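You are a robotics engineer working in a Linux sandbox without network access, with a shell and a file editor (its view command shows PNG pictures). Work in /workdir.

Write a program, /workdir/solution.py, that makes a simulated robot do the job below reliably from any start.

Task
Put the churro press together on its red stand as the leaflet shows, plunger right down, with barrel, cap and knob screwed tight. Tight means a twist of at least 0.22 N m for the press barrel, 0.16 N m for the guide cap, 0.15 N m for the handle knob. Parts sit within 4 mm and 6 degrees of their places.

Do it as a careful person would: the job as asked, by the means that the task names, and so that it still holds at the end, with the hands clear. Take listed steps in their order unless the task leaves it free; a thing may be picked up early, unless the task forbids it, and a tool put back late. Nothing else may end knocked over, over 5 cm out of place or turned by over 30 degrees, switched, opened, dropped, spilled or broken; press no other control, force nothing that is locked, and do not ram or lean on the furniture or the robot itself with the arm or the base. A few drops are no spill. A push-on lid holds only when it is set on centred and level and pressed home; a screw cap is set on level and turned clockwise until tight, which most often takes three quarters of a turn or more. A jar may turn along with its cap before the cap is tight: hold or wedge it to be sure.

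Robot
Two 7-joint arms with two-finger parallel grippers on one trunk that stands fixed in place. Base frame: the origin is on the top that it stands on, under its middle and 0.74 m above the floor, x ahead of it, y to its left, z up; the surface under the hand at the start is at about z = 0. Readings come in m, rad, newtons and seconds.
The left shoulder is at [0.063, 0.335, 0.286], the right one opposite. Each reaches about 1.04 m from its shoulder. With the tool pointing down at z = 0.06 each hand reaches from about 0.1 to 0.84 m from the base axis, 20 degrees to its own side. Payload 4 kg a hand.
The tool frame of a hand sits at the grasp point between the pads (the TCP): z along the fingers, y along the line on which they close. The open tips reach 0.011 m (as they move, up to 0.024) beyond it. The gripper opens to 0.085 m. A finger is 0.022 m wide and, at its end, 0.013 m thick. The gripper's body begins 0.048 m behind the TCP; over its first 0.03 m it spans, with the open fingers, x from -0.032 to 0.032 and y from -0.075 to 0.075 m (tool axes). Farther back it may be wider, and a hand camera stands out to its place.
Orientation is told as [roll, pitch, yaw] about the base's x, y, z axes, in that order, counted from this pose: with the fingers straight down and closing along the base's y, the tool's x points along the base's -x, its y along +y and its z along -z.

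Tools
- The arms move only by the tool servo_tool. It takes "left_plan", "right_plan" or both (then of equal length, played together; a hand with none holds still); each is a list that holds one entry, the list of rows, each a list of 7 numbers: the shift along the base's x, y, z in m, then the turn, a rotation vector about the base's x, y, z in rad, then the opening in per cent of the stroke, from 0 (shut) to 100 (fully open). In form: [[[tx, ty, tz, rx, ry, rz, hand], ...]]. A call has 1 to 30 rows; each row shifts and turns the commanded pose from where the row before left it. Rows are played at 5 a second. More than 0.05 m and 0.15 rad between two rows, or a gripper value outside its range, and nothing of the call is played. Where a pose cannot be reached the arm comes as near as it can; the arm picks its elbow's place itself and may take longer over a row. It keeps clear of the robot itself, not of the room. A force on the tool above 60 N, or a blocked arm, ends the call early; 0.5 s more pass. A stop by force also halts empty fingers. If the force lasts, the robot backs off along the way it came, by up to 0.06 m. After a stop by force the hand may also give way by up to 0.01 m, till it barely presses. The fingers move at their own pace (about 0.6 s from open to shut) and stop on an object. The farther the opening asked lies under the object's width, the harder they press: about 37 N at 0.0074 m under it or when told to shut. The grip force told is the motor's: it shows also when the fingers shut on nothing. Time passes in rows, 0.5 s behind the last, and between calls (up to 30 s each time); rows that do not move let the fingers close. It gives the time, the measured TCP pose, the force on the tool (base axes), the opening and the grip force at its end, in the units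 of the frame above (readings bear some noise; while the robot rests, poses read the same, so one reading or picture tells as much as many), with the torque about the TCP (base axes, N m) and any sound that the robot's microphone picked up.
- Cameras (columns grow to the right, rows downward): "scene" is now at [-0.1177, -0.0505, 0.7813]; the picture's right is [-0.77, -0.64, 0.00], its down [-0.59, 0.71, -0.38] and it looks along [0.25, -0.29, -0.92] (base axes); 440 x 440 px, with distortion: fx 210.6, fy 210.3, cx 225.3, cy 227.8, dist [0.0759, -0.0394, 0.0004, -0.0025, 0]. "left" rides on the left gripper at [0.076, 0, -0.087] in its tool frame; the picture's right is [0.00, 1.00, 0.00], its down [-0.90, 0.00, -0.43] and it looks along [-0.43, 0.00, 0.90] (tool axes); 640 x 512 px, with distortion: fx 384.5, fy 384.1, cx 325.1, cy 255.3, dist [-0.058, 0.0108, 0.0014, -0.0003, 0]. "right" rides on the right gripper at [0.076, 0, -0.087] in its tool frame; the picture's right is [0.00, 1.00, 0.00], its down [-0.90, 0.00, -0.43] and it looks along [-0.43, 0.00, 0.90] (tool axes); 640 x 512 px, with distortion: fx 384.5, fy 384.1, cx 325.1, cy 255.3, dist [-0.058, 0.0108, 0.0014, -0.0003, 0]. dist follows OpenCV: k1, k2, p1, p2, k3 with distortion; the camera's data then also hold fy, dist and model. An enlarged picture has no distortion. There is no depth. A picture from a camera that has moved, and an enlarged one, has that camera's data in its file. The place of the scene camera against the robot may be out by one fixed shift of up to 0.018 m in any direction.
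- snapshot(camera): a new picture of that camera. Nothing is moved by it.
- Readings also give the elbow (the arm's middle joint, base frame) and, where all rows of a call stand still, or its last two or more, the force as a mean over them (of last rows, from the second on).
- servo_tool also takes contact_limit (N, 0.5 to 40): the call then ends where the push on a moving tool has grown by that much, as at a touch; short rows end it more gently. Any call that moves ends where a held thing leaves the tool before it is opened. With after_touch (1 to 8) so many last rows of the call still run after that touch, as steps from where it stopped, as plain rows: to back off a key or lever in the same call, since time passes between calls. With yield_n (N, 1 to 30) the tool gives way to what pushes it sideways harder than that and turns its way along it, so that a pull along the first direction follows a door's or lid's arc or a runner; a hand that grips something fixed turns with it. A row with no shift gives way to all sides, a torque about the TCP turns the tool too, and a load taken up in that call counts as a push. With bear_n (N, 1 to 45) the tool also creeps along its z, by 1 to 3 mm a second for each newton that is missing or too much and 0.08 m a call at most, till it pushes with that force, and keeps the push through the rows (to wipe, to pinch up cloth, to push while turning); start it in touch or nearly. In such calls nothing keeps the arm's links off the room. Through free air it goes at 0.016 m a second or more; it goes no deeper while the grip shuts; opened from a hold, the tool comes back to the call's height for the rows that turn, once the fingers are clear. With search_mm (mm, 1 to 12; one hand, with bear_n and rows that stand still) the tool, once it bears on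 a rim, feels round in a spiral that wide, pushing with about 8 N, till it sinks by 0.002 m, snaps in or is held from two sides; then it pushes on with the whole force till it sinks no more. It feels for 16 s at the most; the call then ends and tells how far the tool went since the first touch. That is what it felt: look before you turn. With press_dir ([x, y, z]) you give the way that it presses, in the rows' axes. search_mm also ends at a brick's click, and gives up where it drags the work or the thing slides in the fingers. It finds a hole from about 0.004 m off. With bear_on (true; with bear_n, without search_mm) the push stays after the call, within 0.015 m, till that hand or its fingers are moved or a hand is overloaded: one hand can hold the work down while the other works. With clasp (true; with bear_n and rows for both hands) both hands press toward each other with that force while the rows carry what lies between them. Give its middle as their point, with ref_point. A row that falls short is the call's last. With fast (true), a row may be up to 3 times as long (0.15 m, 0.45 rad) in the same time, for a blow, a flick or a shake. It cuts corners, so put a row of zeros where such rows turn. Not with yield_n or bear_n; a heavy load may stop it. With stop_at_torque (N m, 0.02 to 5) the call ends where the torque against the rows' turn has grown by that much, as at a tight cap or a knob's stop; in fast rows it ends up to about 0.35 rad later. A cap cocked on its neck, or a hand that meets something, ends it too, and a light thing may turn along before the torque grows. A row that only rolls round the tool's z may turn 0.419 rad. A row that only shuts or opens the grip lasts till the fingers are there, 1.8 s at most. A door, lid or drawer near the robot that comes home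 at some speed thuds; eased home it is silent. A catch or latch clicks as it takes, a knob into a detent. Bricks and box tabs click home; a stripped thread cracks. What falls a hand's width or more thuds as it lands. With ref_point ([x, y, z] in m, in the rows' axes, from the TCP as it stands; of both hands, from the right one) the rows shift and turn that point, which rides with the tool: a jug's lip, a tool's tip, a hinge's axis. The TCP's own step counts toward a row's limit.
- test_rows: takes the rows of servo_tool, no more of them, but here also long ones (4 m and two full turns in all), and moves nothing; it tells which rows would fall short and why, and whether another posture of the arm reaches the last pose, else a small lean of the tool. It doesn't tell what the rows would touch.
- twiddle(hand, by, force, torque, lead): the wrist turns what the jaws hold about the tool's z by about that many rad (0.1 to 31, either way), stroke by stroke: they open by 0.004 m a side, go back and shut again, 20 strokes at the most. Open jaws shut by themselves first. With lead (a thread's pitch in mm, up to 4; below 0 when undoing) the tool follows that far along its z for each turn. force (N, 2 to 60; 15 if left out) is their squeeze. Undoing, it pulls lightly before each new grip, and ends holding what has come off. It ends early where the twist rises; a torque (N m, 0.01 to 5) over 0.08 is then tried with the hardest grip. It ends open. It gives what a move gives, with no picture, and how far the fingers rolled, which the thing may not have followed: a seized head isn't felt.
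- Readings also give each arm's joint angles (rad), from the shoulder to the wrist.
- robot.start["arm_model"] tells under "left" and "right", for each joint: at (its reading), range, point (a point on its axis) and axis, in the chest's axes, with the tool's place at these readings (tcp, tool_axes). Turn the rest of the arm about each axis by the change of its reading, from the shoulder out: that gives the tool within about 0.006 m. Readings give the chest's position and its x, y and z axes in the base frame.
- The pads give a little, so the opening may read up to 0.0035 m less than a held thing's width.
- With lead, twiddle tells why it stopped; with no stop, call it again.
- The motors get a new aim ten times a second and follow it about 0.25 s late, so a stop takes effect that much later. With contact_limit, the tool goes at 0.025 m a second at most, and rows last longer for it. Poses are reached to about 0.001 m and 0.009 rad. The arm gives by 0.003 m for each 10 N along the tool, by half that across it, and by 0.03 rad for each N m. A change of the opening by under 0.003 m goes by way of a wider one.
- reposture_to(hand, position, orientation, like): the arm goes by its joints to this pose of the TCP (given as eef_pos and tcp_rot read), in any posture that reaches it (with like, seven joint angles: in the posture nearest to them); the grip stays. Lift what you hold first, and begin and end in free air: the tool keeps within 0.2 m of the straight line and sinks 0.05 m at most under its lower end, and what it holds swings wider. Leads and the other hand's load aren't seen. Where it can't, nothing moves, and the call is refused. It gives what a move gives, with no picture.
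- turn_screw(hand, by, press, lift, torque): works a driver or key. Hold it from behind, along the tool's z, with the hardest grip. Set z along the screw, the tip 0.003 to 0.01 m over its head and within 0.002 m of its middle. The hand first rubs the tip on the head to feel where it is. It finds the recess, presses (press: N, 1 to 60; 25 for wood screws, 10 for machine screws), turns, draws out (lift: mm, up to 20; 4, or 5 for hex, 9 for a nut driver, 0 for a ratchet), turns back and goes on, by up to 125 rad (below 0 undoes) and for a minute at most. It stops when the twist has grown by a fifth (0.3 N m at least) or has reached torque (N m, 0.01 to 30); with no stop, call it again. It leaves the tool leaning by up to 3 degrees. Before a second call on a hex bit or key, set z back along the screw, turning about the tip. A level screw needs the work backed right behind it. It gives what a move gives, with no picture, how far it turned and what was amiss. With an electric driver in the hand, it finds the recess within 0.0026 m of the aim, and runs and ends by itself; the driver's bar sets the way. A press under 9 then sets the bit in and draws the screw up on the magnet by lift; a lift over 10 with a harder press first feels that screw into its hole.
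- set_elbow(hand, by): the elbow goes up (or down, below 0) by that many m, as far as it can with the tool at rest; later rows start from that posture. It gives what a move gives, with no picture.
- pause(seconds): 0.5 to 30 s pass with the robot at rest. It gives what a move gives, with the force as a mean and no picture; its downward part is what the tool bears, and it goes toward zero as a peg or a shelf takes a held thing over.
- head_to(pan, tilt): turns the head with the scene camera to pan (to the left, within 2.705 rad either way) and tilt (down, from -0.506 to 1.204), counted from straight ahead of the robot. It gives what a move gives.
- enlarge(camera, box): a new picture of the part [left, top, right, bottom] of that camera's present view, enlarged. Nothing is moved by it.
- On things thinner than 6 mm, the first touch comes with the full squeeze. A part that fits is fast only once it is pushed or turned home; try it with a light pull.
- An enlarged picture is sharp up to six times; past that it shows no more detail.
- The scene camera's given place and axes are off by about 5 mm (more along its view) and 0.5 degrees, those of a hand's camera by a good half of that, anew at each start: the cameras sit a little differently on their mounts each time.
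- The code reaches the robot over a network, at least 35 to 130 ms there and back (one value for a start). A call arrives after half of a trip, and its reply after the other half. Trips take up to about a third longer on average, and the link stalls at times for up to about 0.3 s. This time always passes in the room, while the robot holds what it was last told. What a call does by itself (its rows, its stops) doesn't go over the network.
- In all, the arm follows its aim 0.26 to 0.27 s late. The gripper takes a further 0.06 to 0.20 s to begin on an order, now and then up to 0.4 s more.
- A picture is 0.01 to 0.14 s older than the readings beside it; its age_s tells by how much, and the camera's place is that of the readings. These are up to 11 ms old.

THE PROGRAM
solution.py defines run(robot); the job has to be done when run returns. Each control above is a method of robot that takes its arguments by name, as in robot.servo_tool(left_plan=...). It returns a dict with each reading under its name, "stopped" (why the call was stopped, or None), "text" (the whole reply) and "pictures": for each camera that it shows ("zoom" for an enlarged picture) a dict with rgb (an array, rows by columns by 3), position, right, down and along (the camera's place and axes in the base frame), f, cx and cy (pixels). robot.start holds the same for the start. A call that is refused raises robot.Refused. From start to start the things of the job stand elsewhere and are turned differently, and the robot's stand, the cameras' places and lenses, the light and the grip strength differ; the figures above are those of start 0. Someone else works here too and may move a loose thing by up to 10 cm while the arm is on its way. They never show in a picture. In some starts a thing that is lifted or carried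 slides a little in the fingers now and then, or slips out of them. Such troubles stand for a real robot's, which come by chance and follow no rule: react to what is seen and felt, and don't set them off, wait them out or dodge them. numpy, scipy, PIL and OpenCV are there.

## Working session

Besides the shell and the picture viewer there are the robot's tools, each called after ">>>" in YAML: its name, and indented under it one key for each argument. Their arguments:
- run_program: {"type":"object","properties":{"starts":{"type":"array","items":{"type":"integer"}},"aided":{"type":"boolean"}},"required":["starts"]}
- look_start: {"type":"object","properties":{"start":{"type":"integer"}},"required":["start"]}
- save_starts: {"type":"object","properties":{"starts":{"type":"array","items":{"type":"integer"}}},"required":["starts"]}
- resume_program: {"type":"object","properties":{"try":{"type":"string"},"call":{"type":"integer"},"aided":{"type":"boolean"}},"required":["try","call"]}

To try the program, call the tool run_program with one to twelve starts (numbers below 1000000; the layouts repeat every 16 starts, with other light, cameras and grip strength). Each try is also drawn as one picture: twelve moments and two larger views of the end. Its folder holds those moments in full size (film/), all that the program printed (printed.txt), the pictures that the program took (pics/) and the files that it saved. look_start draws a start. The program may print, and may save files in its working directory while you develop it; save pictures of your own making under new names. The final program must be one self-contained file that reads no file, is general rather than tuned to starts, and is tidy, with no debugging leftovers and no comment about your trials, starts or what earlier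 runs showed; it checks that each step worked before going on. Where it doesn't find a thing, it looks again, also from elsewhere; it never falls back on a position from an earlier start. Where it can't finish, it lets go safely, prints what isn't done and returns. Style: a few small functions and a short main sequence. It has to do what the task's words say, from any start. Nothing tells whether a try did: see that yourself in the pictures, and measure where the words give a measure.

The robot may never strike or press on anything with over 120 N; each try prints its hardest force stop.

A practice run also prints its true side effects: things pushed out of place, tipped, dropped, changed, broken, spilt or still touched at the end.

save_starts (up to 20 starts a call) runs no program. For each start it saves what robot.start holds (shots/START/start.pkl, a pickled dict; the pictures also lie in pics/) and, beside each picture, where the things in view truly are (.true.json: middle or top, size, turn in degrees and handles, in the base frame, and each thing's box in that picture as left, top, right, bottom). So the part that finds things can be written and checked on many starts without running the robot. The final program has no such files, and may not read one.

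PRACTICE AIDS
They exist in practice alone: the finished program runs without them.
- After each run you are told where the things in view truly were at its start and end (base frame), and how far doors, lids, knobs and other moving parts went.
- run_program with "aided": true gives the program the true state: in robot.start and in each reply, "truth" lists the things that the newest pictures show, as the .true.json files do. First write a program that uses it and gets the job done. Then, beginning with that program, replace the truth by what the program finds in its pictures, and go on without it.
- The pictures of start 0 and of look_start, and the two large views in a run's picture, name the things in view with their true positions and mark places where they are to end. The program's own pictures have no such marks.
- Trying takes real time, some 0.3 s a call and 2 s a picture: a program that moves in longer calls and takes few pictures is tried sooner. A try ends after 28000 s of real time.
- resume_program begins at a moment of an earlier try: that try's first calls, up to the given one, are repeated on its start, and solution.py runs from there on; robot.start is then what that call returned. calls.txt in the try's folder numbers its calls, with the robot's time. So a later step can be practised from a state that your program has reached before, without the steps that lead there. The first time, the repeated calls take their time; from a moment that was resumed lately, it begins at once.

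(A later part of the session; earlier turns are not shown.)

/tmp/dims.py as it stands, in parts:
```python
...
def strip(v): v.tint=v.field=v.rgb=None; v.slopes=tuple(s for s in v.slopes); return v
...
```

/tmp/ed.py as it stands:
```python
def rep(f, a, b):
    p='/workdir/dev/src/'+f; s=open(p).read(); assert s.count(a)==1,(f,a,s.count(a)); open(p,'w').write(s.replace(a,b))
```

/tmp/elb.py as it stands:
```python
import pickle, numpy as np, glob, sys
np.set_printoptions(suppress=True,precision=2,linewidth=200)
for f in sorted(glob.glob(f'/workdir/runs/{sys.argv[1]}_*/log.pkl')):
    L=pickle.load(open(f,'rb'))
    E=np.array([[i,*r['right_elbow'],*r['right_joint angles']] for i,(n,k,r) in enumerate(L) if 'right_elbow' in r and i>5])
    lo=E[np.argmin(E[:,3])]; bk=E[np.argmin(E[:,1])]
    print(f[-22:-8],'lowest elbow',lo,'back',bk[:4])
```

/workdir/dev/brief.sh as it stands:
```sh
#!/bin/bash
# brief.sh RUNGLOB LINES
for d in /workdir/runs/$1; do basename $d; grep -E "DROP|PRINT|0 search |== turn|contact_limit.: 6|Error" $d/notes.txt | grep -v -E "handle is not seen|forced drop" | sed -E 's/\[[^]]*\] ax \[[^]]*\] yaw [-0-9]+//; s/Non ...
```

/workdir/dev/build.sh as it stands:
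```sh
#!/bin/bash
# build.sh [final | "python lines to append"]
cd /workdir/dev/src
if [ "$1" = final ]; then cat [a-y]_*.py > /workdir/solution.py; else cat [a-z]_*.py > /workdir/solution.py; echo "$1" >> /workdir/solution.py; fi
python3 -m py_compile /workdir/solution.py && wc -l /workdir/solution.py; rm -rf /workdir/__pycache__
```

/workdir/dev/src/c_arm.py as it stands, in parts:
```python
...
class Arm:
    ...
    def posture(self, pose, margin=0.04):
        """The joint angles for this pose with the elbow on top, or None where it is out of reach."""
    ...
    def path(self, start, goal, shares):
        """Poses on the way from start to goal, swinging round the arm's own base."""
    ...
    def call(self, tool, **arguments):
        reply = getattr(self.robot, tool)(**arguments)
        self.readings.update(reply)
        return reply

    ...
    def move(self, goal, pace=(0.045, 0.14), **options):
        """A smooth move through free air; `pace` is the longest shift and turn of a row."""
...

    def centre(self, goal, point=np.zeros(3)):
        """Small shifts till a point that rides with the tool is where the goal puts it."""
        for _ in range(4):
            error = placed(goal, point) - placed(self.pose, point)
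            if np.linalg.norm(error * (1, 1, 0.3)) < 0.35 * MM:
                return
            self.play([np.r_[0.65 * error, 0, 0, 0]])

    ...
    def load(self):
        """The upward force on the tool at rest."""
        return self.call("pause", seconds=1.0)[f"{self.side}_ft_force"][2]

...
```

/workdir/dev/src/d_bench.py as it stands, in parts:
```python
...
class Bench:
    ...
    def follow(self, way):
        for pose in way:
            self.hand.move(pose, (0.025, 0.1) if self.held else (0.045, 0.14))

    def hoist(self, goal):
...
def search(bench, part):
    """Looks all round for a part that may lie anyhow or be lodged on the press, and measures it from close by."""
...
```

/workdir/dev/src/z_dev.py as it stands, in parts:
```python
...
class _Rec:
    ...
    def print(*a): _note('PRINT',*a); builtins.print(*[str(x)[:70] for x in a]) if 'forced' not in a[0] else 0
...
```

```bash
cd /workdir; for r in 029 030 031 032 033 034 035 036 038; do ls -d runs/${r}_* >/dev/null 2>&1 && timeout 250 python3 /tmp/elb.py $r 2>/dev/null | cut -c1-100; done | awk '{print}' | sort -k7 -n | head -70
```

```text
s/038_start210 lowest elbow [628.     0.12   0.04   0.1   -1.75  -2.05   0.19   2.37  -0.47   1.82  
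s/036_start190 lowest elbow [52.    0.41 -0.12  0.39  0.55  1.32  0.34  1.61  0.02  1.98  0.33] back
s/033_start181 lowest elbow [142.     0.27  -0.66   0.44  -0.98   1.21   0.1    1.67   0.78   1.34  
s/036_start194 lowest elbow [168.     0.33  -0.61   0.45  -0.77   1.17  -0.52   1.76  -0.07   1.66  
s/033_start178 lowest elbow [218.     0.44  -0.31   0.47   0.08   1.11   0.02   1.74   0.81   1.35  
s/038_start209 lowest elbow [112.     0.22  -0.68   0.47  -1.14   1.11   0.05   1.5    0.83   1.3   
s/038_start214 lowest elbow [393.     0.43  -0.3    0.47   0.11   1.12  -0.08   1.74  -0.77   1.31  
s/033_start177 lowest elbow [201.     0.25  -0.65   0.49  -1.     1.07   0.06   1.72   0.78   1.37  
s/036_start191 lowest elbow [185.     0.35  -0.56   0.49  -0.65   1.07  -0.57   1.78   0.     1.64  
s/036_start192 lowest elbow [50.    0.4  -0.46  0.49 -0.36  1.07 -0.29  1.72 -0.04  1.74 -0.28] back
s/036_start193 lowest elbow [415.     0.21  -0.67   0.49  -1.14   1.05   0.08   1.56   0.78   1.2   
s/038_start213 lowest elbow [102.     0.29  -0.6    0.51  -0.86   1.     0.07   1.75   0.68   1.11  
s/036_start195 lowest elbow [160.     0.11  -0.66   0.53  -1.4    0.94  -0.3    1.5    0.04   1.77  
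s/032_start160 lowest elbow [192.     0.22  -0.61   0.55  -0.99   0.88  -2.49   2.12   0.5    1.76  
s/033_start184 lowest elbow [92.    0.34 -0.2   0.57  0.44  0.84 -0.7   2.43  0.3   0.69 -0.79] back
s/032_start171 lowest elbow [42.    0.17 -0.59  0.59 -1.15  0.76  0.01  1.59 -0.01  0.79  0.01] back
s/032_start173 lowest elbow [43.    0.16 -0.6   0.59 -1.19  0.75  0.01  1.61 -0.01  0.78  0.  ] back
s/035_start184 lowest elbow [95.    0.35 -0.37  0.59 -0.1   0.76  0.11  2.01  0.68  0.75 -2.6 ] back
s/029_start156 lowest elbow [395.    -0.15  -0.5    0.6    0.64  -0.72   0.97   2.04   0.56   1.56  
s/032_start165 lowest elbow [41.    0.15 -0.59  0.6  -1.21  0.7   0.03  1.73 -0.03  0.71  0.03] back
s/038_start211 lowest elbow [100.     0.25  -0.53   0.6   -0.81   0.71   0.13   2.25   2.04   0.35  
s/029_start153 lowest elbow [388.    -0.15  -0.49   0.61   0.63  -0.71   0.96   2.05   0.56   1.55  
s/032_start163 lowest elbow [44.    0.15 -0.58  0.61 -1.2   0.69  0.03  1.77 -0.03  0.69  0.03] back
s/033_start179 lowest elbow [40.    0.15 -0.59  0.61 -1.21  0.7   0.02  1.76 -0.02  0.69  0.02] back
s/033_start185 lowest elbow [141.     0.29  -0.19   0.61   0.57   0.69  -0.43   0.6    0.29   1.88  
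s/038_start212 lowest elbow [420.    -0.15  -0.5    0.61   0.66  -0.71   1.11   2.2    0.64   1.35  
s/038_start215 lowest elbow [384.     0.33  -0.31   0.61   0.08   0.69  -0.33   0.59   0.22   1.88  
s/032_start166 lowest elbow [43.    0.24 -0.5   0.62 -0.72  0.63  0.1   2.06 -0.27  0.87 -0.08] back
s/032_start162 lowest elbow [27.   -0.03 -0.11  0.63 -1.21 -0.58 -0.72  2.35 -0.39  1.27 -0.51] back
s/032_start167 lowest elbow [27.   -0.07 -0.14  0.63 -1.01 -0.58 -0.84  2.31 -0.44  1.27 -0.5 ] back
s/033_start182 lowest elbow [45.    0.22 -0.51  0.63 -0.83  0.62  0.01  2.09 -0.27  0.83 -0.3 ] back
s/033_start186 lowest elbow [171.     0.06  -0.57   0.63   1.56  -0.64   0.6    2.15   0.34   1.54  
s/033_start188 lowest elbow [43.    0.11 -0.56  0.63 -1.32  0.6   0.04  1.98 -0.03  0.57  0.03] back
s/038_start208 lowest elbow [322.     0.31  -0.37   0.63  -0.12   0.64  -0.63   2.34   0.77   0.55  
s/032_start161 lowest elbow [41.    0.04 -0.55  0.64 -1.65  0.57 -0.05  2.05  0.04  0.52  0.5 ] back
s/032_start164 lowest elbow [41.    0.12 -0.55  0.64 -1.29  0.57  0.09  2.05 -0.1   0.53 -0.43] back
s/032_start172 lowest elbow [40.    0.11 -0.56  0.64 -1.34  0.59  0.02  1.98 -0.03  0.57  0.04] back
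s/033_start176 lowest elbow [120.     0.07  -0.55   0.64   1.59  -0.55   0.86   2.49   0.47   1.07  
s/032_start169 lowest elbow [76.    0.08 -0.54  0.65 -1.44  0.52 -0.01  1.93  0.01  0.69  0.01] back
s/030_start156 lowest elbow [19.    0.16 -0.31  0.69  0.3   0.27 -1.22  1.43  0.26  1.61 -0.27] back
s/031_start156 lowest elbow [19.    0.17 -0.31  0.69  0.33  0.28 -1.2   1.42  0.26  1.62 -0.28] back
s/034_start185 lowest elbow [19.    0.17 -0.3   0.69  0.33  0.28 -1.2   1.41  0.26  1.63 -0.27] back
```

```bash
cd /tmp; cat > e3.py <<'EOF'
from ed import rep
rep('c_arm.py', '''    def centre(self, goal, point=np.zeros(3)):
''', '''    def raise_elbow(self):
        """Sets the elbow back on top where it has sunk, so that the forearm stays over the things on the table."""
        angles = self.posture(self.pose, 0)
        if angles is not None:
            sunk = self.shoulder[2] + self.links[0] * np.cos(angles[1]) - self.readings[f"{self.side}_elbow"][2]
            if sunk > 0.03:
                self.call("set_elbow", hand=self.side, by=float(sunk))

    def centre(self, goal, point=np.zeros(3)):
''')
rep('d_bench.py', '''        for pose in way:
            self.hand.move(pose, (0.025, 0.1) if self.held else (0.045, 0.14))
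''', '''        """Goes through these poses, in more legs the more the hand's slant changes."""
        hand = self.hand
        for goal in way:
            legs = 1 + int(2 * np.linalg.norm(goal[:3, 2] - hand.pose[:3, 2]))
            for pose in hand.path(hand.pose, goal, np.arange(1, legs + 1) / legs):
                hand.move(pose, (0.025, 0.1) if self.held else (0.045, 0.14))
                hand.raise_elbow()
''')
EOF
python3 e3.py; cd /workdir; dev/build.sh "DROPS=('barrel','plunger'); TOPPLE=True; UPTO=2"
```

```text
1648 /workdir/solution.py
```

>>> run_program:
  starts: [30012,30014,30016,30018,30020,30021]
  aided: true

```text
start 30012: the program ran to its end; ended at 590 s after 291 calls; force stops 0; side effects: none; picture: runs/054_start30012/film.png
truly, at the start (base frame, m): star nozzle middle [0.149, -0.723, 0.025], turned 166.0 degrees; plunger middle [0.008, -0.508, 0.083], turned 168.0 degrees; cross handle middle [0.331, -0.574, 0.01], turned -103.0 degrees; press barrel middle [0.026, -0.653, 0.058], turned -148.0 degrees; guide cap middle [0.266, -0.357, 0.015], turned 43.0 degrees; hibiscus mould middle [0.238, -0.027, 0.053], turned 90.0 degrees; pineapple mould middle [0.238, -0.079, 0.053], turned 90.0 degrees; mamey mould middle [0.238, -0.131, 0.053], turned 90.0 degrees; nozzle rest middle [0.248, -0.69, 0.017], turned 90.0 degrees; lime mould middle [0.238, -0.183, 0.053], turned 90.0 degrees
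truly, at the end (base frame, m): plunger middle [0.158, -0.55, 0.189], turned 162.0 degrees; cross handle middle [0.331, -0.574, 0.01], turned -103.0 degrees; press barrel middle [0.158, -0.55, 0.147], turned 48.0 degrees; guide cap middle [0.266, -0.357, 0.015], turned 43.0 degrees; handle knob middle [0.185, -0.414, 0.015], turned 152.0 degrees; nozzle rest middle [0.248, -0.69, 0.017], turned 90.0 degrees; leaflet middle [-0.2, -0.527, 0.133], turned 98.0 degrees
not done: the handle is not seen right down and across the stand

start 30014: the program ran to its end; ended at 761 s after 366 calls; force stops 0; side effects: none; picture: runs/054_start30014/film.png
truly, at the start (base frame, m): star nozzle middle [0.069, -0.229, 0.025], turned 107.0 degrees; plunger middle [0.083, -0.099, 0.083], turned 18.0 degrees; cross handle middle [0.354, -0.312, 0.01], turned 106.0 degrees; guide cap middle [0.306, -0.178, 0.015], turned -85.0 degrees; handle knob middle [0.218, -0.144, 0.015], turned -166.0 degrees; nozzle rest middle [0.298, -0.44, 0.017], turned 90.0 degrees; hopper middle [0.293, -0.74, 0.048], turned 90.0 degrees; lime mould middle [0.288, 0.067, 0.053], turned 90.0 degrees; mamey mould middle [0.288, 0.119, 0.053], turned 90.0 degrees; pineapple mould middle [0.208, 0.067, 0.053], turned 90.0 degrees; pineapple mould middle [0.288, 0.171, 0.053], turned 90.0 degrees; hibiscus mould middle [0.208, 0.119, 0.053], turned 90.0 degrees; hibiscus mould middle [0.288, 0.223, 0.053], turned 90.0 degrees
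truly, at the end (base frame, m): plunger middle [0.208, -0.299, 0.189], turned -40.0 degrees; cross handle middle [0.354, -0.312, 0.01], turned 106.0 degrees; press barrel middle [0.208, -0.3, 0.147], turned 102.0 degrees; guide cap middle [0.306, -0.178, 0.015], turned -85.0 degrees; handle knob middle [0.218, -0.144, 0.015], turned -166.0 degrees; nozzle rest middle [0.298, -0.44, 0.017], turned 90.0 degrees; hibiscus mould middle [0.288, 0.223, 0.053], turned 90.0 degrees; pineapple mould middle [0.288, 0.171, 0.053], turned 90.0 degrees; lime mould middle [0.208, 0.223, 0.053], turned 90.0 degrees; mamey mould middle [0.288, 0.119, 0.053], turned 90.0 degrees; mamey mould middle [0.208, 0.171, 0.053], turned 90.0 degrees
not done: the handle is not seen right down and across the stand

start 30016: the program ran to its end; ended at 596 s after 291 calls; force stops 0; side effects: none; picture: runs/054_start30016/film.png
truly, at the start (base frame, m): star nozzle middle [0.187, -0.552, 0.025], turned -80.0 degrees; plunger middle [0.173, -0.093, 0.083], turned -79.0 degrees; cross handle middle [0.322, -0.342, 0.01], turned 139.0 degrees; press barrel middle [0.122, -0.45, 0.058], turned 87.0 degrees; guide cap middle [0.303, -0.164, 0.015], turned 110.0 degrees; handle knob middle [0.209, -0.016, 0.015], turned -11.0 degrees; hopper middle [0.293, -0.74, 0.048], turned 90.0 degrees; lime mould middle [0.288, 0.067, 0.053], turned 90.0 degrees; nozzle rest middle [0.298, -0.44, 0.017], turned 90.0 degrees; mamey mould middle [0.288, 0.119, 0.053], turned 90.0 degrees; pineapple mould middle [0.288, 0.171, 0.053], turned 90.0 degrees; pineapple mould middle [0.208, 0.067, 0.053], turned 90.0 degrees; hibiscus mould middle [0.208, 0.119, 0.053], turned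 90.0 degrees
truly, at the end (base frame, m): plunger middle [0.208, -0.3, 0.189], turned -135.0 degrees; cross handle middle [0.322, -0.342, 0.01], turned 139.0 degrees; press barrel middle [0.208, -0.3, 0.147], turned -35.0 degrees; guide cap middle [0.303, -0.164, 0.015], turned 110.0 degrees; handle knob middle [0.209, -0.016, 0.015], turned -11.0 degrees; nozzle rest middle [0.298, -0.44, 0.017], turned 90.0 degrees; hibiscus mould middle [0.288, 0.223, 0.053], turned 90.0 degrees; pineapple mould middle [0.288, 0.171, 0.053], turned 90.0 degrees; lime mould middle [0.208, 0.223, 0.053], turned 90.0 degrees; mamey mould middle [0.288, 0.119, 0.053], turned 90.0 degrees; mamey mould middle [0.208, 0.171, 0.053], turned 90.0 degrees; leaflet middle [-0.153, -0.354, 0.133], turned 95.0 degrees
not done: the handle is not seen right down and across the stand

start 30018: the program ran to its end; ended at 594 s after 303 calls; force stops 0; side effects: none; picture: runs/054_start30018/film.png
truly, at the start (base frame, m): star nozzle middle [0.248, -0.553, 0.025], turned -5.0 degrees; plunger middle [0.17, -0.119, 0.083], turned -136.0 degrees; cross handle middle [0.339, -0.274, 0.01], turned -59.0 degrees; press barrel middle [0.166, -0.493, 0.058], turned 116.0 degrees; guide cap middle [0.295, -0.128, 0.015], turned 80.0 degrees; handle knob middle [0.055, -0.149, 0.015], turned 161.0 degrees; hopper middle [0.293, -0.74, 0.048], turned 90.0 degrees; lime mould middle [0.288, 0.067, 0.053], turned 90.0 degrees; mamey mould middle [0.288, 0.119, 0.053], turned 90.0 degrees; pineapple mould middle [0.288, 0.171, 0.053], turned 90.0 degrees; nozzle rest middle [0.298, -0.44, 0.017], turned 90.0 degrees; pineapple mould middle [0.208, 0.067, 0.053],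 turned 90.0 degrees; hibiscus mould middle [0.288, 0.223, 0.053], turned 90.0 degrees; hibiscus mould middle [0.208, 0.119, 0.053], turned 90.0 degrees; mould holder middle [0.248, 0.145, 0.016], turned 90.0 degrees
truly, at the end (base frame, m): plunger middle [0.208, -0.3, 0.189], turned 173.0 degrees; cross handle middle [0.339, -0.274, 0.01], turned -59.0 degrees; press barrel middle [0.208, -0.3, 0.147], turned -12.0 degrees; guide cap middle [0.295, -0.128, 0.015], turned 80.0 degrees; handle knob middle [0.055, -0.149, 0.015], turned 161.0 degrees; nozzle rest middle [0.298, -0.44, 0.017], turned 90.0 degrees; hibiscus mould middle [0.288, 0.223, 0.053], turned 90.0 degrees; pineapple mould middle [0.288, 0.171, 0.053], turned 90.0 degrees; lime mould middle [0.208, 0.223, 0.053], turned 90.0 degrees; mamey mould middle [0.288, 0.119, 0.053], turned 90.0 degrees; leaflet middle [-0.131, -0.365, 0.133], turned 89.0 degrees; mamey mould middle [0.208, 0.171, 0.053], turned 90.0 degrees
not done: the handle is not seen right down and across the stand

start 30020: the program ran to its end; ended at 1521 s after 669 calls; force stops 0; side effects: none; picture: runs/054_start30020/film.png
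truly, at the start (base frame, m): star nozzle middle [0.139, -0.703, 0.025], turned -50.0 degrees; plunger middle [0.024, -0.439, 0.083], turned -18.0 degrees; cross handle middle [0.284, -0.548, 0.01], turned -91.0 degrees; press barrel middle [0.036, -0.735, 0.058], turned 175.0 degrees; guide cap middle [0.234, -0.376, 0.015], turned 93.0 degrees; nozzle rest middle [0.248, -0.69, 0.017], turned 90.0 degrees; hibiscus mould middle [0.238, -0.027, 0.053], turned 90.0 degrees; pineapple mould middle [0.238, -0.079, 0.053], turned 90.0 degrees; mamey mould middle [0.238, -0.131, 0.053], turned 90.0 degrees; lime mould middle [0.238, -0.183, 0.053], turned 90.0 degrees; lime mould middle [0.158, -0.027, 0.053], turned 90.0 degrees; mamey mould middle [0.158, -0.079, 0.053], turned 90.0 degrees
truly, at the end (base frame, m): star nozzle middle [0.158, -0.551, 0.082], turned -38.0 degrees; plunger middle [0.009, -0.388, 0.083], turned -18.0 degrees; cross handle middle [0.284, -0.548, 0.01], turned -91.0 degrees; press barrel middle [0.158, -0.55, 0.148], turned 71.0 degrees; guide cap middle [0.234, -0.376, 0.015], turned 93.0 degrees; handle knob middle [0.108, -0.408, 0.015], turned 144.0 degrees; leaflet middle [-0.182, -0.487, 0.133], turned 100.0 degrees; pineapple mould middle [0.158, -0.183, 0.053], turned 90.0 degrees
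nozzle: the fingers are 0 mm apart, so the nozzle is not held properly
plunger: there is no room to grip the plunger
plunger: there is no room to grip the plunger
plunger: there is no room to grip the plunger
plunger: there is no room to grip the plunger
plunger: there is no room to grip the plunger
plunger: there is no room to grip the plunger
plunger: there is no room to grip the plunger
plunger: there is no room to grip the plunger
plunger: there is no room to grip the plunger
plunger: there is no room to grip the plunger
plunger: there is no room to grip the plunger
plunger: there is no room to grip the plunger
plunger: there is no room to grip the plunger
plunger: there is no room to grip the plunger
not done: plunger, cap, handle, knob (the plunger could not be put in)

start 30021: the program ran to its end; ended at 870 s after 420 calls; force stops 0; side effects: none; picture: runs/054_start30021/film.png
truly, at the start (base frame, m): star nozzle middle [0.223, -0.779, 0.025], turned 51.0 degrees; plunger middle [-0.015, -0.563, 0.083], turned -66.0 degrees; cross handle middle [0.266, -0.446, 0.01], turned -108.0 degrees; press barrel middle [-0.001, -0.719, 0.058], turned -93.0 degrees; guide cap middle [0.274, -0.298, 0.015], turned -58.0 degrees; handle knob middle [0.137, -0.434, 0.015], turned 54.0 degrees; leaflet middle [-0.206, -0.601, 0.133], turned 93.0 degrees; nozzle rest middle [0.248, -0.69, 0.017], turned 90.0 degrees; hibiscus mould middle [0.238, -0.027, 0.053], turned 90.0 degrees; pineapple mould middle [0.238, -0.079, 0.053], turned 90.0 degrees; mamey mould middle [0.238, -0.131, 0.053], turned 90.0 degrees; lime mould middle [0.238, -0.183, 0.053], turned 90.0 degrees; lime mould middle [0.158, -0.027, 0.053], turned 90.0 degrees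; mamey mould middle [0.158, -0.079, 0.053], turned 90.0 degrees
truly, at the end (base frame, m): plunger middle [0.157, -0.55, 0.189], turned -64.0 degrees; cross handle middle [0.266, -0.446, 0.01], turned -108.0 degrees; press barrel middle [0.158, -0.55, 0.147], turned -164.0 degrees; guide cap middle [0.274, -0.298, 0.015], turned -58.0 degrees; handle knob middle [0.137, -0.434, 0.015], turned 54.0 degrees; nozzle rest middle [0.248, -0.69, 0.017], turned 90.0 degrees; leaflet middle [-0.206, -0.601, 0.133], turned 93.0 degrees
barrel: a move was stopped: stopped in row 3 (right hand): the held th
not done: the handle is not seen right down and across the stand
```

```bash
cd /workdir; dev/brief.sh '054_*' 16; grep -c -E "out of reach|REFUSED" runs/054_*/notes.txt; python3 /tmp/elb.py 054; grep -h set_elbow runs/054_*/notes.txt | cut -c1-250 | head -20
```

```text
054_start30012
83 DROP barrel [0.0253, -0.6546, 0.1362] 0.0536
129 search barrel  tilt 0 mid [  26. -654.   57.] {'centre': [0.026, -0.654, 0.058], 'yaw': -149.0, 'tilt': 0, 'foot_top_z': [0.0,
216 DROP plunger [0.0087, -0.5092, 0.1704] 0.0117
260 search plunger  tilt 0 mid [   8. -508.   83.] {'centre': [0.008, -0.508, 0.083], 'yaw': 167.0, 'tilt': 0, 'foot_top_z': [0.0,
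054_start30014
89 DROP barrel [0.1029, -0.4965, 0.2143] 0.0
134 search barrel  tilt 90 mid [ 118. -532.   27.] {'centre': [0.118, -0.533, 0.027], 'yaw': -163.0, 'tilt': 90, 'foot_top_z': [-0
134 == turn barrel from tilt 90 slant 25 to  tilt 0 end slant 65 cpu 46
186 search barrel  tilt 0 mid [298. -58.  57.] {'centre': [0.298, -0.058, 0.058], 'yaw': -29.0, 'tilt': 0, 'foot_top_z': [0.0, 0.1
283 DROP plunger [0.0823, -0.0978, 0.1849] 0.0121
333 search plunger  tilt 0 mid [  85. -100.   83.] {'centre': [0.085, -0.1, 0.083], 'yaw': 18.0, 'tilt': 0, 'foot_top_z': [0.0, 0.
054_start30016
84 DROP barrel [0.1232, -0.4542, 0.1557] 0.0538
133 search barrel  tilt 0 mid [ 123. -452.   57.] {'centre': [0.122, -0.451, 0.058], 'yaw': 87.0, 'tilt': 0, 'foot_top_z': [0.0, 0
217 DROP plunger [0.1737, -0.0933, 0.1861] 0.0116
265 search plunger  tilt 0 mid [173. -92.  83.] {'centre': [0.173, -0.091, 0.083], 'yaw': -80.0, 'tilt': 0, 'foot_top_z': [0.0, 0.
054_start30018
86 DROP barrel [0.1636, -0.4929, 0.1367] 0.0535
136 search barrel  tilt 0 mid [ 168. -495.   57.] {'centre': [0.168, -0.495, 0.058], 'yaw': 116.0, 'tilt': 0, 'foot_top_z': [0.0, 
224 DROP plunger [0.169, -0.1192, 0.1989] 0.0119
272 search plunger  tilt 0 mid [ 167. -118.   83.] {'centre': [0.168, -0.118, 0.083], 'yaw': -136.0, 'tilt': 0, 'foot_top_z': [0.0
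054_start30020
45 PRINT nozzle: the fingers are 0 mm apart, so the nozzle is not held properly
97 DROP barrel [0.0384, -0.735, 0.2264] 0.0001
139 search barrel  tilt 90 mid [  38. -691.   27.] {'centre': [0.038, -0.692, 0.027], 'yaw': 178.0, 'tilt': 90, 'foot_top_z': [-0.
139 == turn barrel from tilt 90 slant 34 to  tilt 0 end slant 65 cpu 46
190 search barrel  tilt 0 mid [  39. -699.   57.] {'centre': [0.038, -0.7, 0.058], 'yaw': -123.0, 'tilt': 0, 'foot_top_z': [0.0, 0
284 DROP plunger [0.0263, -0.4424, 0.2608] 0.0003
321 search plunger  tilt 0 mid [  10. -387.   83.] {'centre': [0.009, -0.388, 0.083], 'yaw': -18.0, 'tilt': 0, 'foot_top_z': [0.0,
321 PRINT plunger: there is no room to grip the plunger
348 search plunger  tilt 0 mid [  10. -387.   83.] {'centre': [0.009, -0.388, 0.083], 'yaw': -18.0, 'tilt': 0, 'foot_top_z': [0.0,
348 PRINT plunger: there is no room to grip the plunger
375 search plunger  tilt 0 mid [  10. -387.   83.] {'centre': [0.009, -0.388, 0.083], 'yaw': -18.0, 'tilt': 0, 'foot_top_z': [0.0,
375 PRINT plunger: there is no room to grip the plunger
402 search plunger  tilt 0 mid [  10. -387.   83.] {'centre': [0.009, -0.388, 0.083], 'yaw': -18.0, 'tilt': 0, 'foot_top_z': [0.0,
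402 PRINT plunger: there is no room to grip the plunger
429 search plunger  tilt 0 mid [  10. -387.   83.] {'centre': [0.009, -0.388, 0.083], 'yaw': -18.0, 'tilt': 0, 'foot_top_z': [0.0,
429 PRINT plunger: there is no room to grip the plunger
054_start30021
82 DROP barrel [-0.0017, -0.7186, 0.2151] 0.0001
122 search barrel  tilt 90 mid [ -13. -754.   27.] {'centre': [-0.013, -0.756, 0.027], 'yaw': -12.0, 'tilt': 90, 'foot_top_z': [-0
122 == turn barrel from tilt 90 slant 0 to  tilt 90 end slant 0 cpu 44
166 search barrel  tilt 90 mid [  12. -687.   27.] {'centre': [0.013, -0.688, 0.027], 'yaw': -99.0, 'tilt': 90, 'foot_top_z': [-0.
166 == turn barrel from tilt 90 slant 45 to  tilt 0 end slant 45 cpu 64
178 PRINT barrel:  in row 3 : LEFT
220 search barrel  tilt 90 mid [  -5. -776.   27.] {'centre': [-0.004, -0.777, 0.027], 'yaw': -103.0, 'tilt': 90, 'foot_top_z': [-
220 == turn barrel from tilt 90 slant 45 to  tilt 0 end slant 45 cpu 83
268 search barrel  tilt 0 mid [   8. -697.   57.] {'centre': [0.008, -0.698, 0.058], 'yaw': -4.0, 'tilt': 0, 'foot_top_z': [0.0, 0
350 DROP plunger [-0.0138, -0.5639, 0.1696] 0.0003
390 search plunger  tilt 0 mid [ -11. -568.   83.] {'centre': [-0.01, -0.569, 0.083], 'yaw': -60.0, 'tilt': 0, 'foot_top_z': [0.0,
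runs/054_start30012/notes.txt:0
runs/054_start30014/notes.txt:0
runs/054_start30016/notes.txt:0
runs/054_start30018/notes.txt:0
runs/054_start30020/notes.txt:1
runs/054_start30021/notes.txt:0
054_start30012 lowest elbow [40.    0.11 -0.56  0.63 -1.34  0.59  0.02  1.98 -0.03  0.56  0.04] back [193.     0.02  -0.3    0.7 ]
054_start30014 lowest elbow [146.     0.41  -0.51   0.42  -0.46   1.25  -1.16   1.8    0.03   1.07   1.87] back [22.   -0.11 -0.31  0.67]
054_start30016 lowest elbow [95.   -0.03 -0.11  0.63 -1.2  -0.6  -0.66  2.25 -0.36  1.4  -0.32] back [295.    -0.11  -0.31   0.67]
054_start30018 lowest elbow [97.   -0.03 -0.1   0.62 -1.24 -0.63 -0.66  2.25 -0.38  1.42 -0.26] back [307.    -0.11  -0.3    0.67]
054_start30020 lowest elbow [158.     0.29  -0.64   0.47  -0.92   1.13   0.06   1.72   0.79   1.29  -2.88] back [96.   -0.18 -0.52  0.58]
054_start30021 lowest elbow [226.     0.18  -0.67   0.51  -1.2    1.02   0.04   1.51   0.66   1.19   0.56] back [214.    -0.02  -0.53   0.65]
```

```bash
cd /workdir; cat > /tmp/elb2.py <<'EOF'
import pickle, numpy as np, glob, sys
np.set_printoptions(suppress=True,precision=2,linewidth=200)
for f in sorted(glob.glob(f'/workdir/runs/{sys.argv[1]}*/log.pkl')):
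    L=pickle.load(open(f,'rb')); print(f[-22:-8])
    for i,(n,k,r) in enumerate(L):
        if n=='set_elbow':
            p=[x for x in L[:i] if 'right_elbow' in x[2]][-1][2]
            print('  ',i,round(k['by'],2),np.array(p['right_elbow']),'->',np.array(r['right_elbow']),'j3',p['right_joint angles'][2],r['right_joint angles'][2],'tool moved',np.round((np.array(r['right_eef_pos'])-p['right_eef_pos'])*1e3,1),'dt',round(r['time_s']-p['time_s'],1),r['stopped'],[l[:100] for l in r['text'].split('\n') if 'elbow' in l and not l.startswith(('left_','right_'))])
EOF
python3 /tmp/elb2.py 054; grep -E "out of reach|REFUSED" runs/054_start30020/notes.txt | cut -c1-300
```

```text
054_start30012
054_start30014
   96 0.05 [-0.04 -0.11  0.63] -> [-0.09 -0.26  0.67] j3 -0.653 -0.391 tool moved [0.2 0.2 0. ] dt 2.2 None []
   147 0.15 [ 0.41 -0.51  0.42] -> [ 0.38 -0.33  0.56] j3 -1.159 -0.229 tool moved [ 0.   0.  -0.1] dt 2.8 None []
   176 0.05 [ 0.28 -0.31  0.64] -> [ 0.17 -0.27  0.69] j3 -1.33 -0.607 tool moved [ 0.  -0.4  0.9] dt 2.3 None []
   349 0.07 [ 0.14 -0.59  0.6 ] -> [-0.08 -0.42  0.67] j3 -2.538 -2.827 tool moved [-0.1  0.2 -0.2] dt 3.3 None []
   376 0.06 [ 0.08 -0.58  0.62] -> [-0.08 -0.43  0.67] j3 -2.484 -2.779 tool moved [ 0.   0.  -0.2] dt 2.8 None []
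054_start30016
   96 0.05 [-0.03 -0.11  0.63] -> [-0.09 -0.26  0.67] j3 -0.66 -0.401 tool moved [0.  0.1 0.1] dt 2.2 None []
   256 0.03 [ 0.22 -0.32  0.68] -> [ 0.12 -0.33  0.7 ] j3 -1.576 -1.248 tool moved [0.  0.4 0.3] dt 1.7 None []
054_start30018
   98 0.06 [-0.03 -0.1   0.62] -> [-0.09 -0.28  0.68] j3 -0.663 -0.321 tool moved [ 0.  -0.2 -0.2] dt 2.7 None []
054_start30020
   101 0.07 [-0.14 -0.47  0.63] -> [-0.02 -0.32  0.7 ] j3 -1.99 -2.039 tool moved [0.1 0.  1. ] dt 2.2 None []
   108 0.18 [-0.15 -0.6   0.53] -> [-0.03 -0.33  0.7 ] j3 -2.183 -2.012 tool moved [-0.1 -0.4  0. ] dt 3.0 None []
054_start30021
   235 0.05 [ 0.31 -0.5   0.58] -> [ 0.2  -0.53  0.63] j3 0.929 0.358 tool moved [0.  0.1 0.3] dt 2.0 None []
 153  282.2 REFUSED reposture_to it found no way there; nothing moved
```

```bash
cd /workdir; cat > /tmp/dist.py <<'EOF'
import re, glob, numpy as np
np.set_printoptions(suppress=True,precision=0)
n=0
for f in sorted(glob.glob('/workdir/runs/0[2-5]*/notes.txt')):
    last={}; ev=None
    for l in open(f):
        m=re.search(r'== grasp (\w+) \[([^]]*)\]',l)
        if m:
            p=np.array(m.group(2).split(),float)[:2]; nm=m.group(1)
            if nm in last and ev and np.linalg.norm(p-last[nm])>8: print(f[14:28],nm,last[nm],'->',p,'d',round(np.linalg.norm(p-last[nm])),'r',round(np.linalg.norm(last[nm]-(63,-335))),round(np.linalg.norm(p-(63,-335))),ev); n+=1
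            last[nm]=p; ev=None; slip=False
        if 'DROP' in l or 'left the tool' in l: last={}; ev=None
        elif 'PRINT' in l: ev=l.split('PRINT')[1].strip()[:45]
print(n)
EOF
python3 /tmp/dist.py
```

```text
022_start50/no cap [ 294. -128.] -> [ 359. -186.] d 88 r 310 331 cap: the fingers are 0 mm apart, so the cap i
022_start56/no handle [ 344. -309.] -> [ 331. -219.] d 91 r 282 292 handle: the fingers are 0 mm apart, so the ha
023_start62/no nozzle [  68. -229.] -> [  21. -195.] d 58 r 106 146 nozzle: the fingers are 0 mm apart, so the no
023_start64/no nozzle [ 187. -552.] -> [ 280. -577.] d 97 r 250 325 nozzle: the fingers are 0 mm apart, so the no
023_start67/no barrel [   2. -796.] -> [  -6. -779.] d 19 r 465 449 barrel: a move was stopped: stopped in row 23
023_start69/no cap [ 273. -297.] -> [ 201. -290.] d 72 r 213 145 cap: the cap is no longer where it was seen
023_start84/no cap [ 234. -376.] -> [ 277. -292.] d 94 r 176 218 cap: the fingers are 0 mm apart, so the cap i
024_start103/n nozzle [ 179. -159.] -> [ 209. -100.] d 66 r 211 277 nozzle: the fingers are 0 mm apart, so the no
024_start105/n nozzle [  98. -635.] -> [  53. -704.] d 82 r 302 369 nozzle: the fingers are 0 mm apart, so the no
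024_start106/n nozzle [ 337. -322.] -> [ 356. -250.] d 75 r 274 305 nozzle: the fingers are 0 mm apart, so the no
024_start108/n nozzle [ 149. -724.] -> [  68. -697.] d 85 r 398 362 nozzle: the fingers are 0 mm apart, so the no
025_start113/n nozzle [   9. -700.] -> [  80. -716.] d 73 r 369 382 nozzle: the fingers are 0 mm apart, so the no
025_start117/n cap [ 274. -297.] -> [ 210. -283.] d 65 r 214 156 cap: the fingers are 0 mm apart, so the cap i
025_start121/n nozzle [  99. -636.] -> [  26. -640.] d 73 r 303 308 nozzle: the fingers are 0 mm apart, so the no
026_start124/n nozzle [ 149. -723.] -> [  99. -730.] d 50 r 398 397 nozzle: the hand touched something on its way
026_start128/n nozzle [ 187. -552.] -> [ 270. -524.] d 88 r 250 280 nozzle: the fingers are 0 mm apart, so the no
026_start128/n plunger [172. -94.] -> [179. -82.] d 14 r 265 278 plunger: a move was stopped: stopped in row 8
026_start129/n plunger [  10. -473.] -> [  -3. -456.] d 21 r 148 138 plunger: the right hand does not reach [ 0.16
026_start129/n cap [ 315. -350.] -> [ 299. -281.] d 70 r 252 242 cap: the fingers are 0 mm apart, so the cap i
026_start132/n cap [ 234. -376.] -> [ 225. -425.] d 50 r 176 186 cap: the hand touched something on its way do
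026_start134/n cap [ 320. -198.] -> [ 345. -254.] d 61 r 291 293 cap: the fingers are 0 mm apart, so the cap i
027_start137/n handle [ 289. -609.] -> [ 288. -538.] d 72 r 355 303 handle: the fingers are 0 mm apart, so the ha
027_start139/n nozzle [ 266. -797.] -> [ 182. -810.] d 85 r 505 490 nozzle: the fingers are 0 mm apart, so the no
027_start143/n cap [ 334. -160.] -> [ 335. -216.] d 56 r 322 297 cap: the fingers are 0 mm apart, so the cap i
027_start145/n cap [ 314. -352.] -> [ 298. -407.] d 58 r 252 245 cap: the hand touched something on its way do
028_start151/n knob [  91. -151.] -> [ 143. -143.] d 53 r 186 208 knob: the fingers are 0 mm apart, so the knob
028_start157/n nozzle [ 246. -802.] -> [ 164. -772.] d 87 r 502 448 nozzle: the fingers are 0 mm apart, so the no
032_start173/n nozzle [ 246. -803.] -> [ 184. -751.] d 81 r 503 433 nozzle: the fingers are 0 mm apart, so the no
036_start191/n nozzle [ 316. -529.] -> [ 256. -552.] d 64 r 318 290 nozzle: the fingers are 0 mm apart, so the no
037_start199/n cap [ 300. -106.] -> [254. -38.] d 83 r 330 354 cap: the fingers are 0 mm apart, so the cap i
038_start208/n cap [ 301. -164.] -> [ 360. -224.] d 85 r 293 317 cap: the fingers are 0 mm apart, so the cap i
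038_start209/n nozzle [   3. -790.] -> [ -40. -751.] d 57 r 459 429 nozzle: the fingers are 0 mm apart, so the no
038_start212/n cap [ 235. -376.] -> [ 291. -335.] d 70 r 177 228 cap: the fingers are 0 mm apart, so the cap i
052_start30010 nozzle [ 338. -323.] -> [ 330. -258.] d 65 r 275 278 nozzle: the hand touched something on its way
053_start30015 cap [ 332. -159.] -> [ 330. -216.] d 57 r 322 292 cap: the fingers are 0 mm apart, so the cap i
054_start30020 nozzle [ 140. -703.] -> [ 132. -796.] d 93 r 376 466 nozzle: the fingers are 0 mm apart, so the no
36
```

```bash
cd /tmp; cat > e4.py <<'EOF'
from ed import rep
rep('c_arm.py', '''by=float(sunk))''', '''by=float(min(sunk, 0.18)))''')
EOF
python3 e4.py; cd /workdir; dev/build.sh final; awk 'length>120' solution.py | head; python3 -m pyflakes solution.py 2>/dev/null; cp solution.py dev/final_v2.py; md5sum solution.py; diff dev/final_v1.py solution.py; cat /tmp/ends.py
```

```text
1513 /workdir/solution.py
36e164bf63bc48fc317f6cd6f6417a91  solution.py
715a716,723
>     def raise_elbow(self):
>         """Sets the elbow back on top where it has sunk, so that the forearm stays over the things on the table."""
>         angles = self.posture(self.pose, 0)
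>         if angles is not None:
>             sunk = self.shoulder[2] + self.links[0] * np.cos(angles[1]) - self.readings[f"{self.side}_elbow"][2]
>             if sunk > 0.03:
>                 self.call("set_elbow", hand=self.side, by=float(min(sunk, 0.18)))
> 
737,738c745,746
<     def swing(self, goal):
<         """Goes to a pose high in free air by the joints, which also sets the elbow back on top."""
---
>     def reposture(self, goal):
>         """Goes to a pose by the joints, which also sets the elbow back on top; returns whether the robot agreed."""
747c755
<             return self.move(goal)
---
>             return False
749a758,766
>         return True
> 
>     def swing(self, goal):
>         """Goes to a pose high in free air: at once, or else with the hand brought upright at both ends."""
>         if not self.reposture(goal):
>             for end in (self.pose, goal):
>                 self.reposture(self.lookout(self.bearing(end[:3, 3]), 0.36, end[2, 3]))
>             if not self.reposture(goal):
>                 self.move(goal)
841,842c858,864
<         for pose in way:
<             self.hand.move(pose, (0.025, 0.1) if self.held else (0.045, 0.14))
---
>         """Goes through these poses, in more legs the more the hand's slant changes."""
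>         hand = self.hand
>         for goal in way:
>             legs = 1 + int(2 * np.linalg.norm(goal[:3, 2] - hand.pose[:3, 2]))
>             for pose in hand.path(hand.pose, goal, np.arange(1, legs + 1) / legs):
>                 hand.move(pose, (0.025, 0.1) if self.held else (0.045, 0.14))
>                 hand.raise_elbow()
1279d1300
<     bench.hoist(shifted(goal @ inverse(bench.held[1]), HOVER))
1371,1372c1392,1395
<         bench.travel(shifted(grasp_pose(part, pose[:3, 3], hand.bearing(pose[:3, 3]) + turn), HOVER))
<         del bench.press[name]
---
>         try:
>             bench.travel(shifted(grasp_pose(part, pose[:3, 3], hand.bearing(pose[:3, 3]) + turn), HOVER))
>         finally:
>             del bench.press[name]
1383,1384c1406,1407
<     name, direction = part.name, 0.0
<     for attempt in range(10):
---
>     name, height, direction = part.name, part.rest if part.twist else part.home, 0.0
>     for attempt in range(15):
1398,1399c1421,1423
<         if name not in bench.loose and seen_in_place(bench, part, part.rest if part.twist else part.home, direction):
<             return
---
>         with recovering(bench, part):
>             if name not in bench.loose and seen_in_place(bench, part, height, direction):
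>                 return
import sys,glob,os
from PIL import Image, ImageDraw
ds=sorted(glob.glob(f'/workdir/runs/{sys.argv[1]}_*')); M=Image.new('RGB',(1600,320*((len(ds)+3)//4)))
for i,d in enumerate(ds):
    f=sorted(glob.glob(d+'/pics/*right.png'))[-1]; im=Image.open(f).convert('RGB').resize((400,320)); ImageDraw.Draw(im).text((5,5),os.path.basename(d),fill=(255,255,0)); M.paste(im,(400*(i%4),320*(i//4)))
M.save('/tmp/m.png')
```

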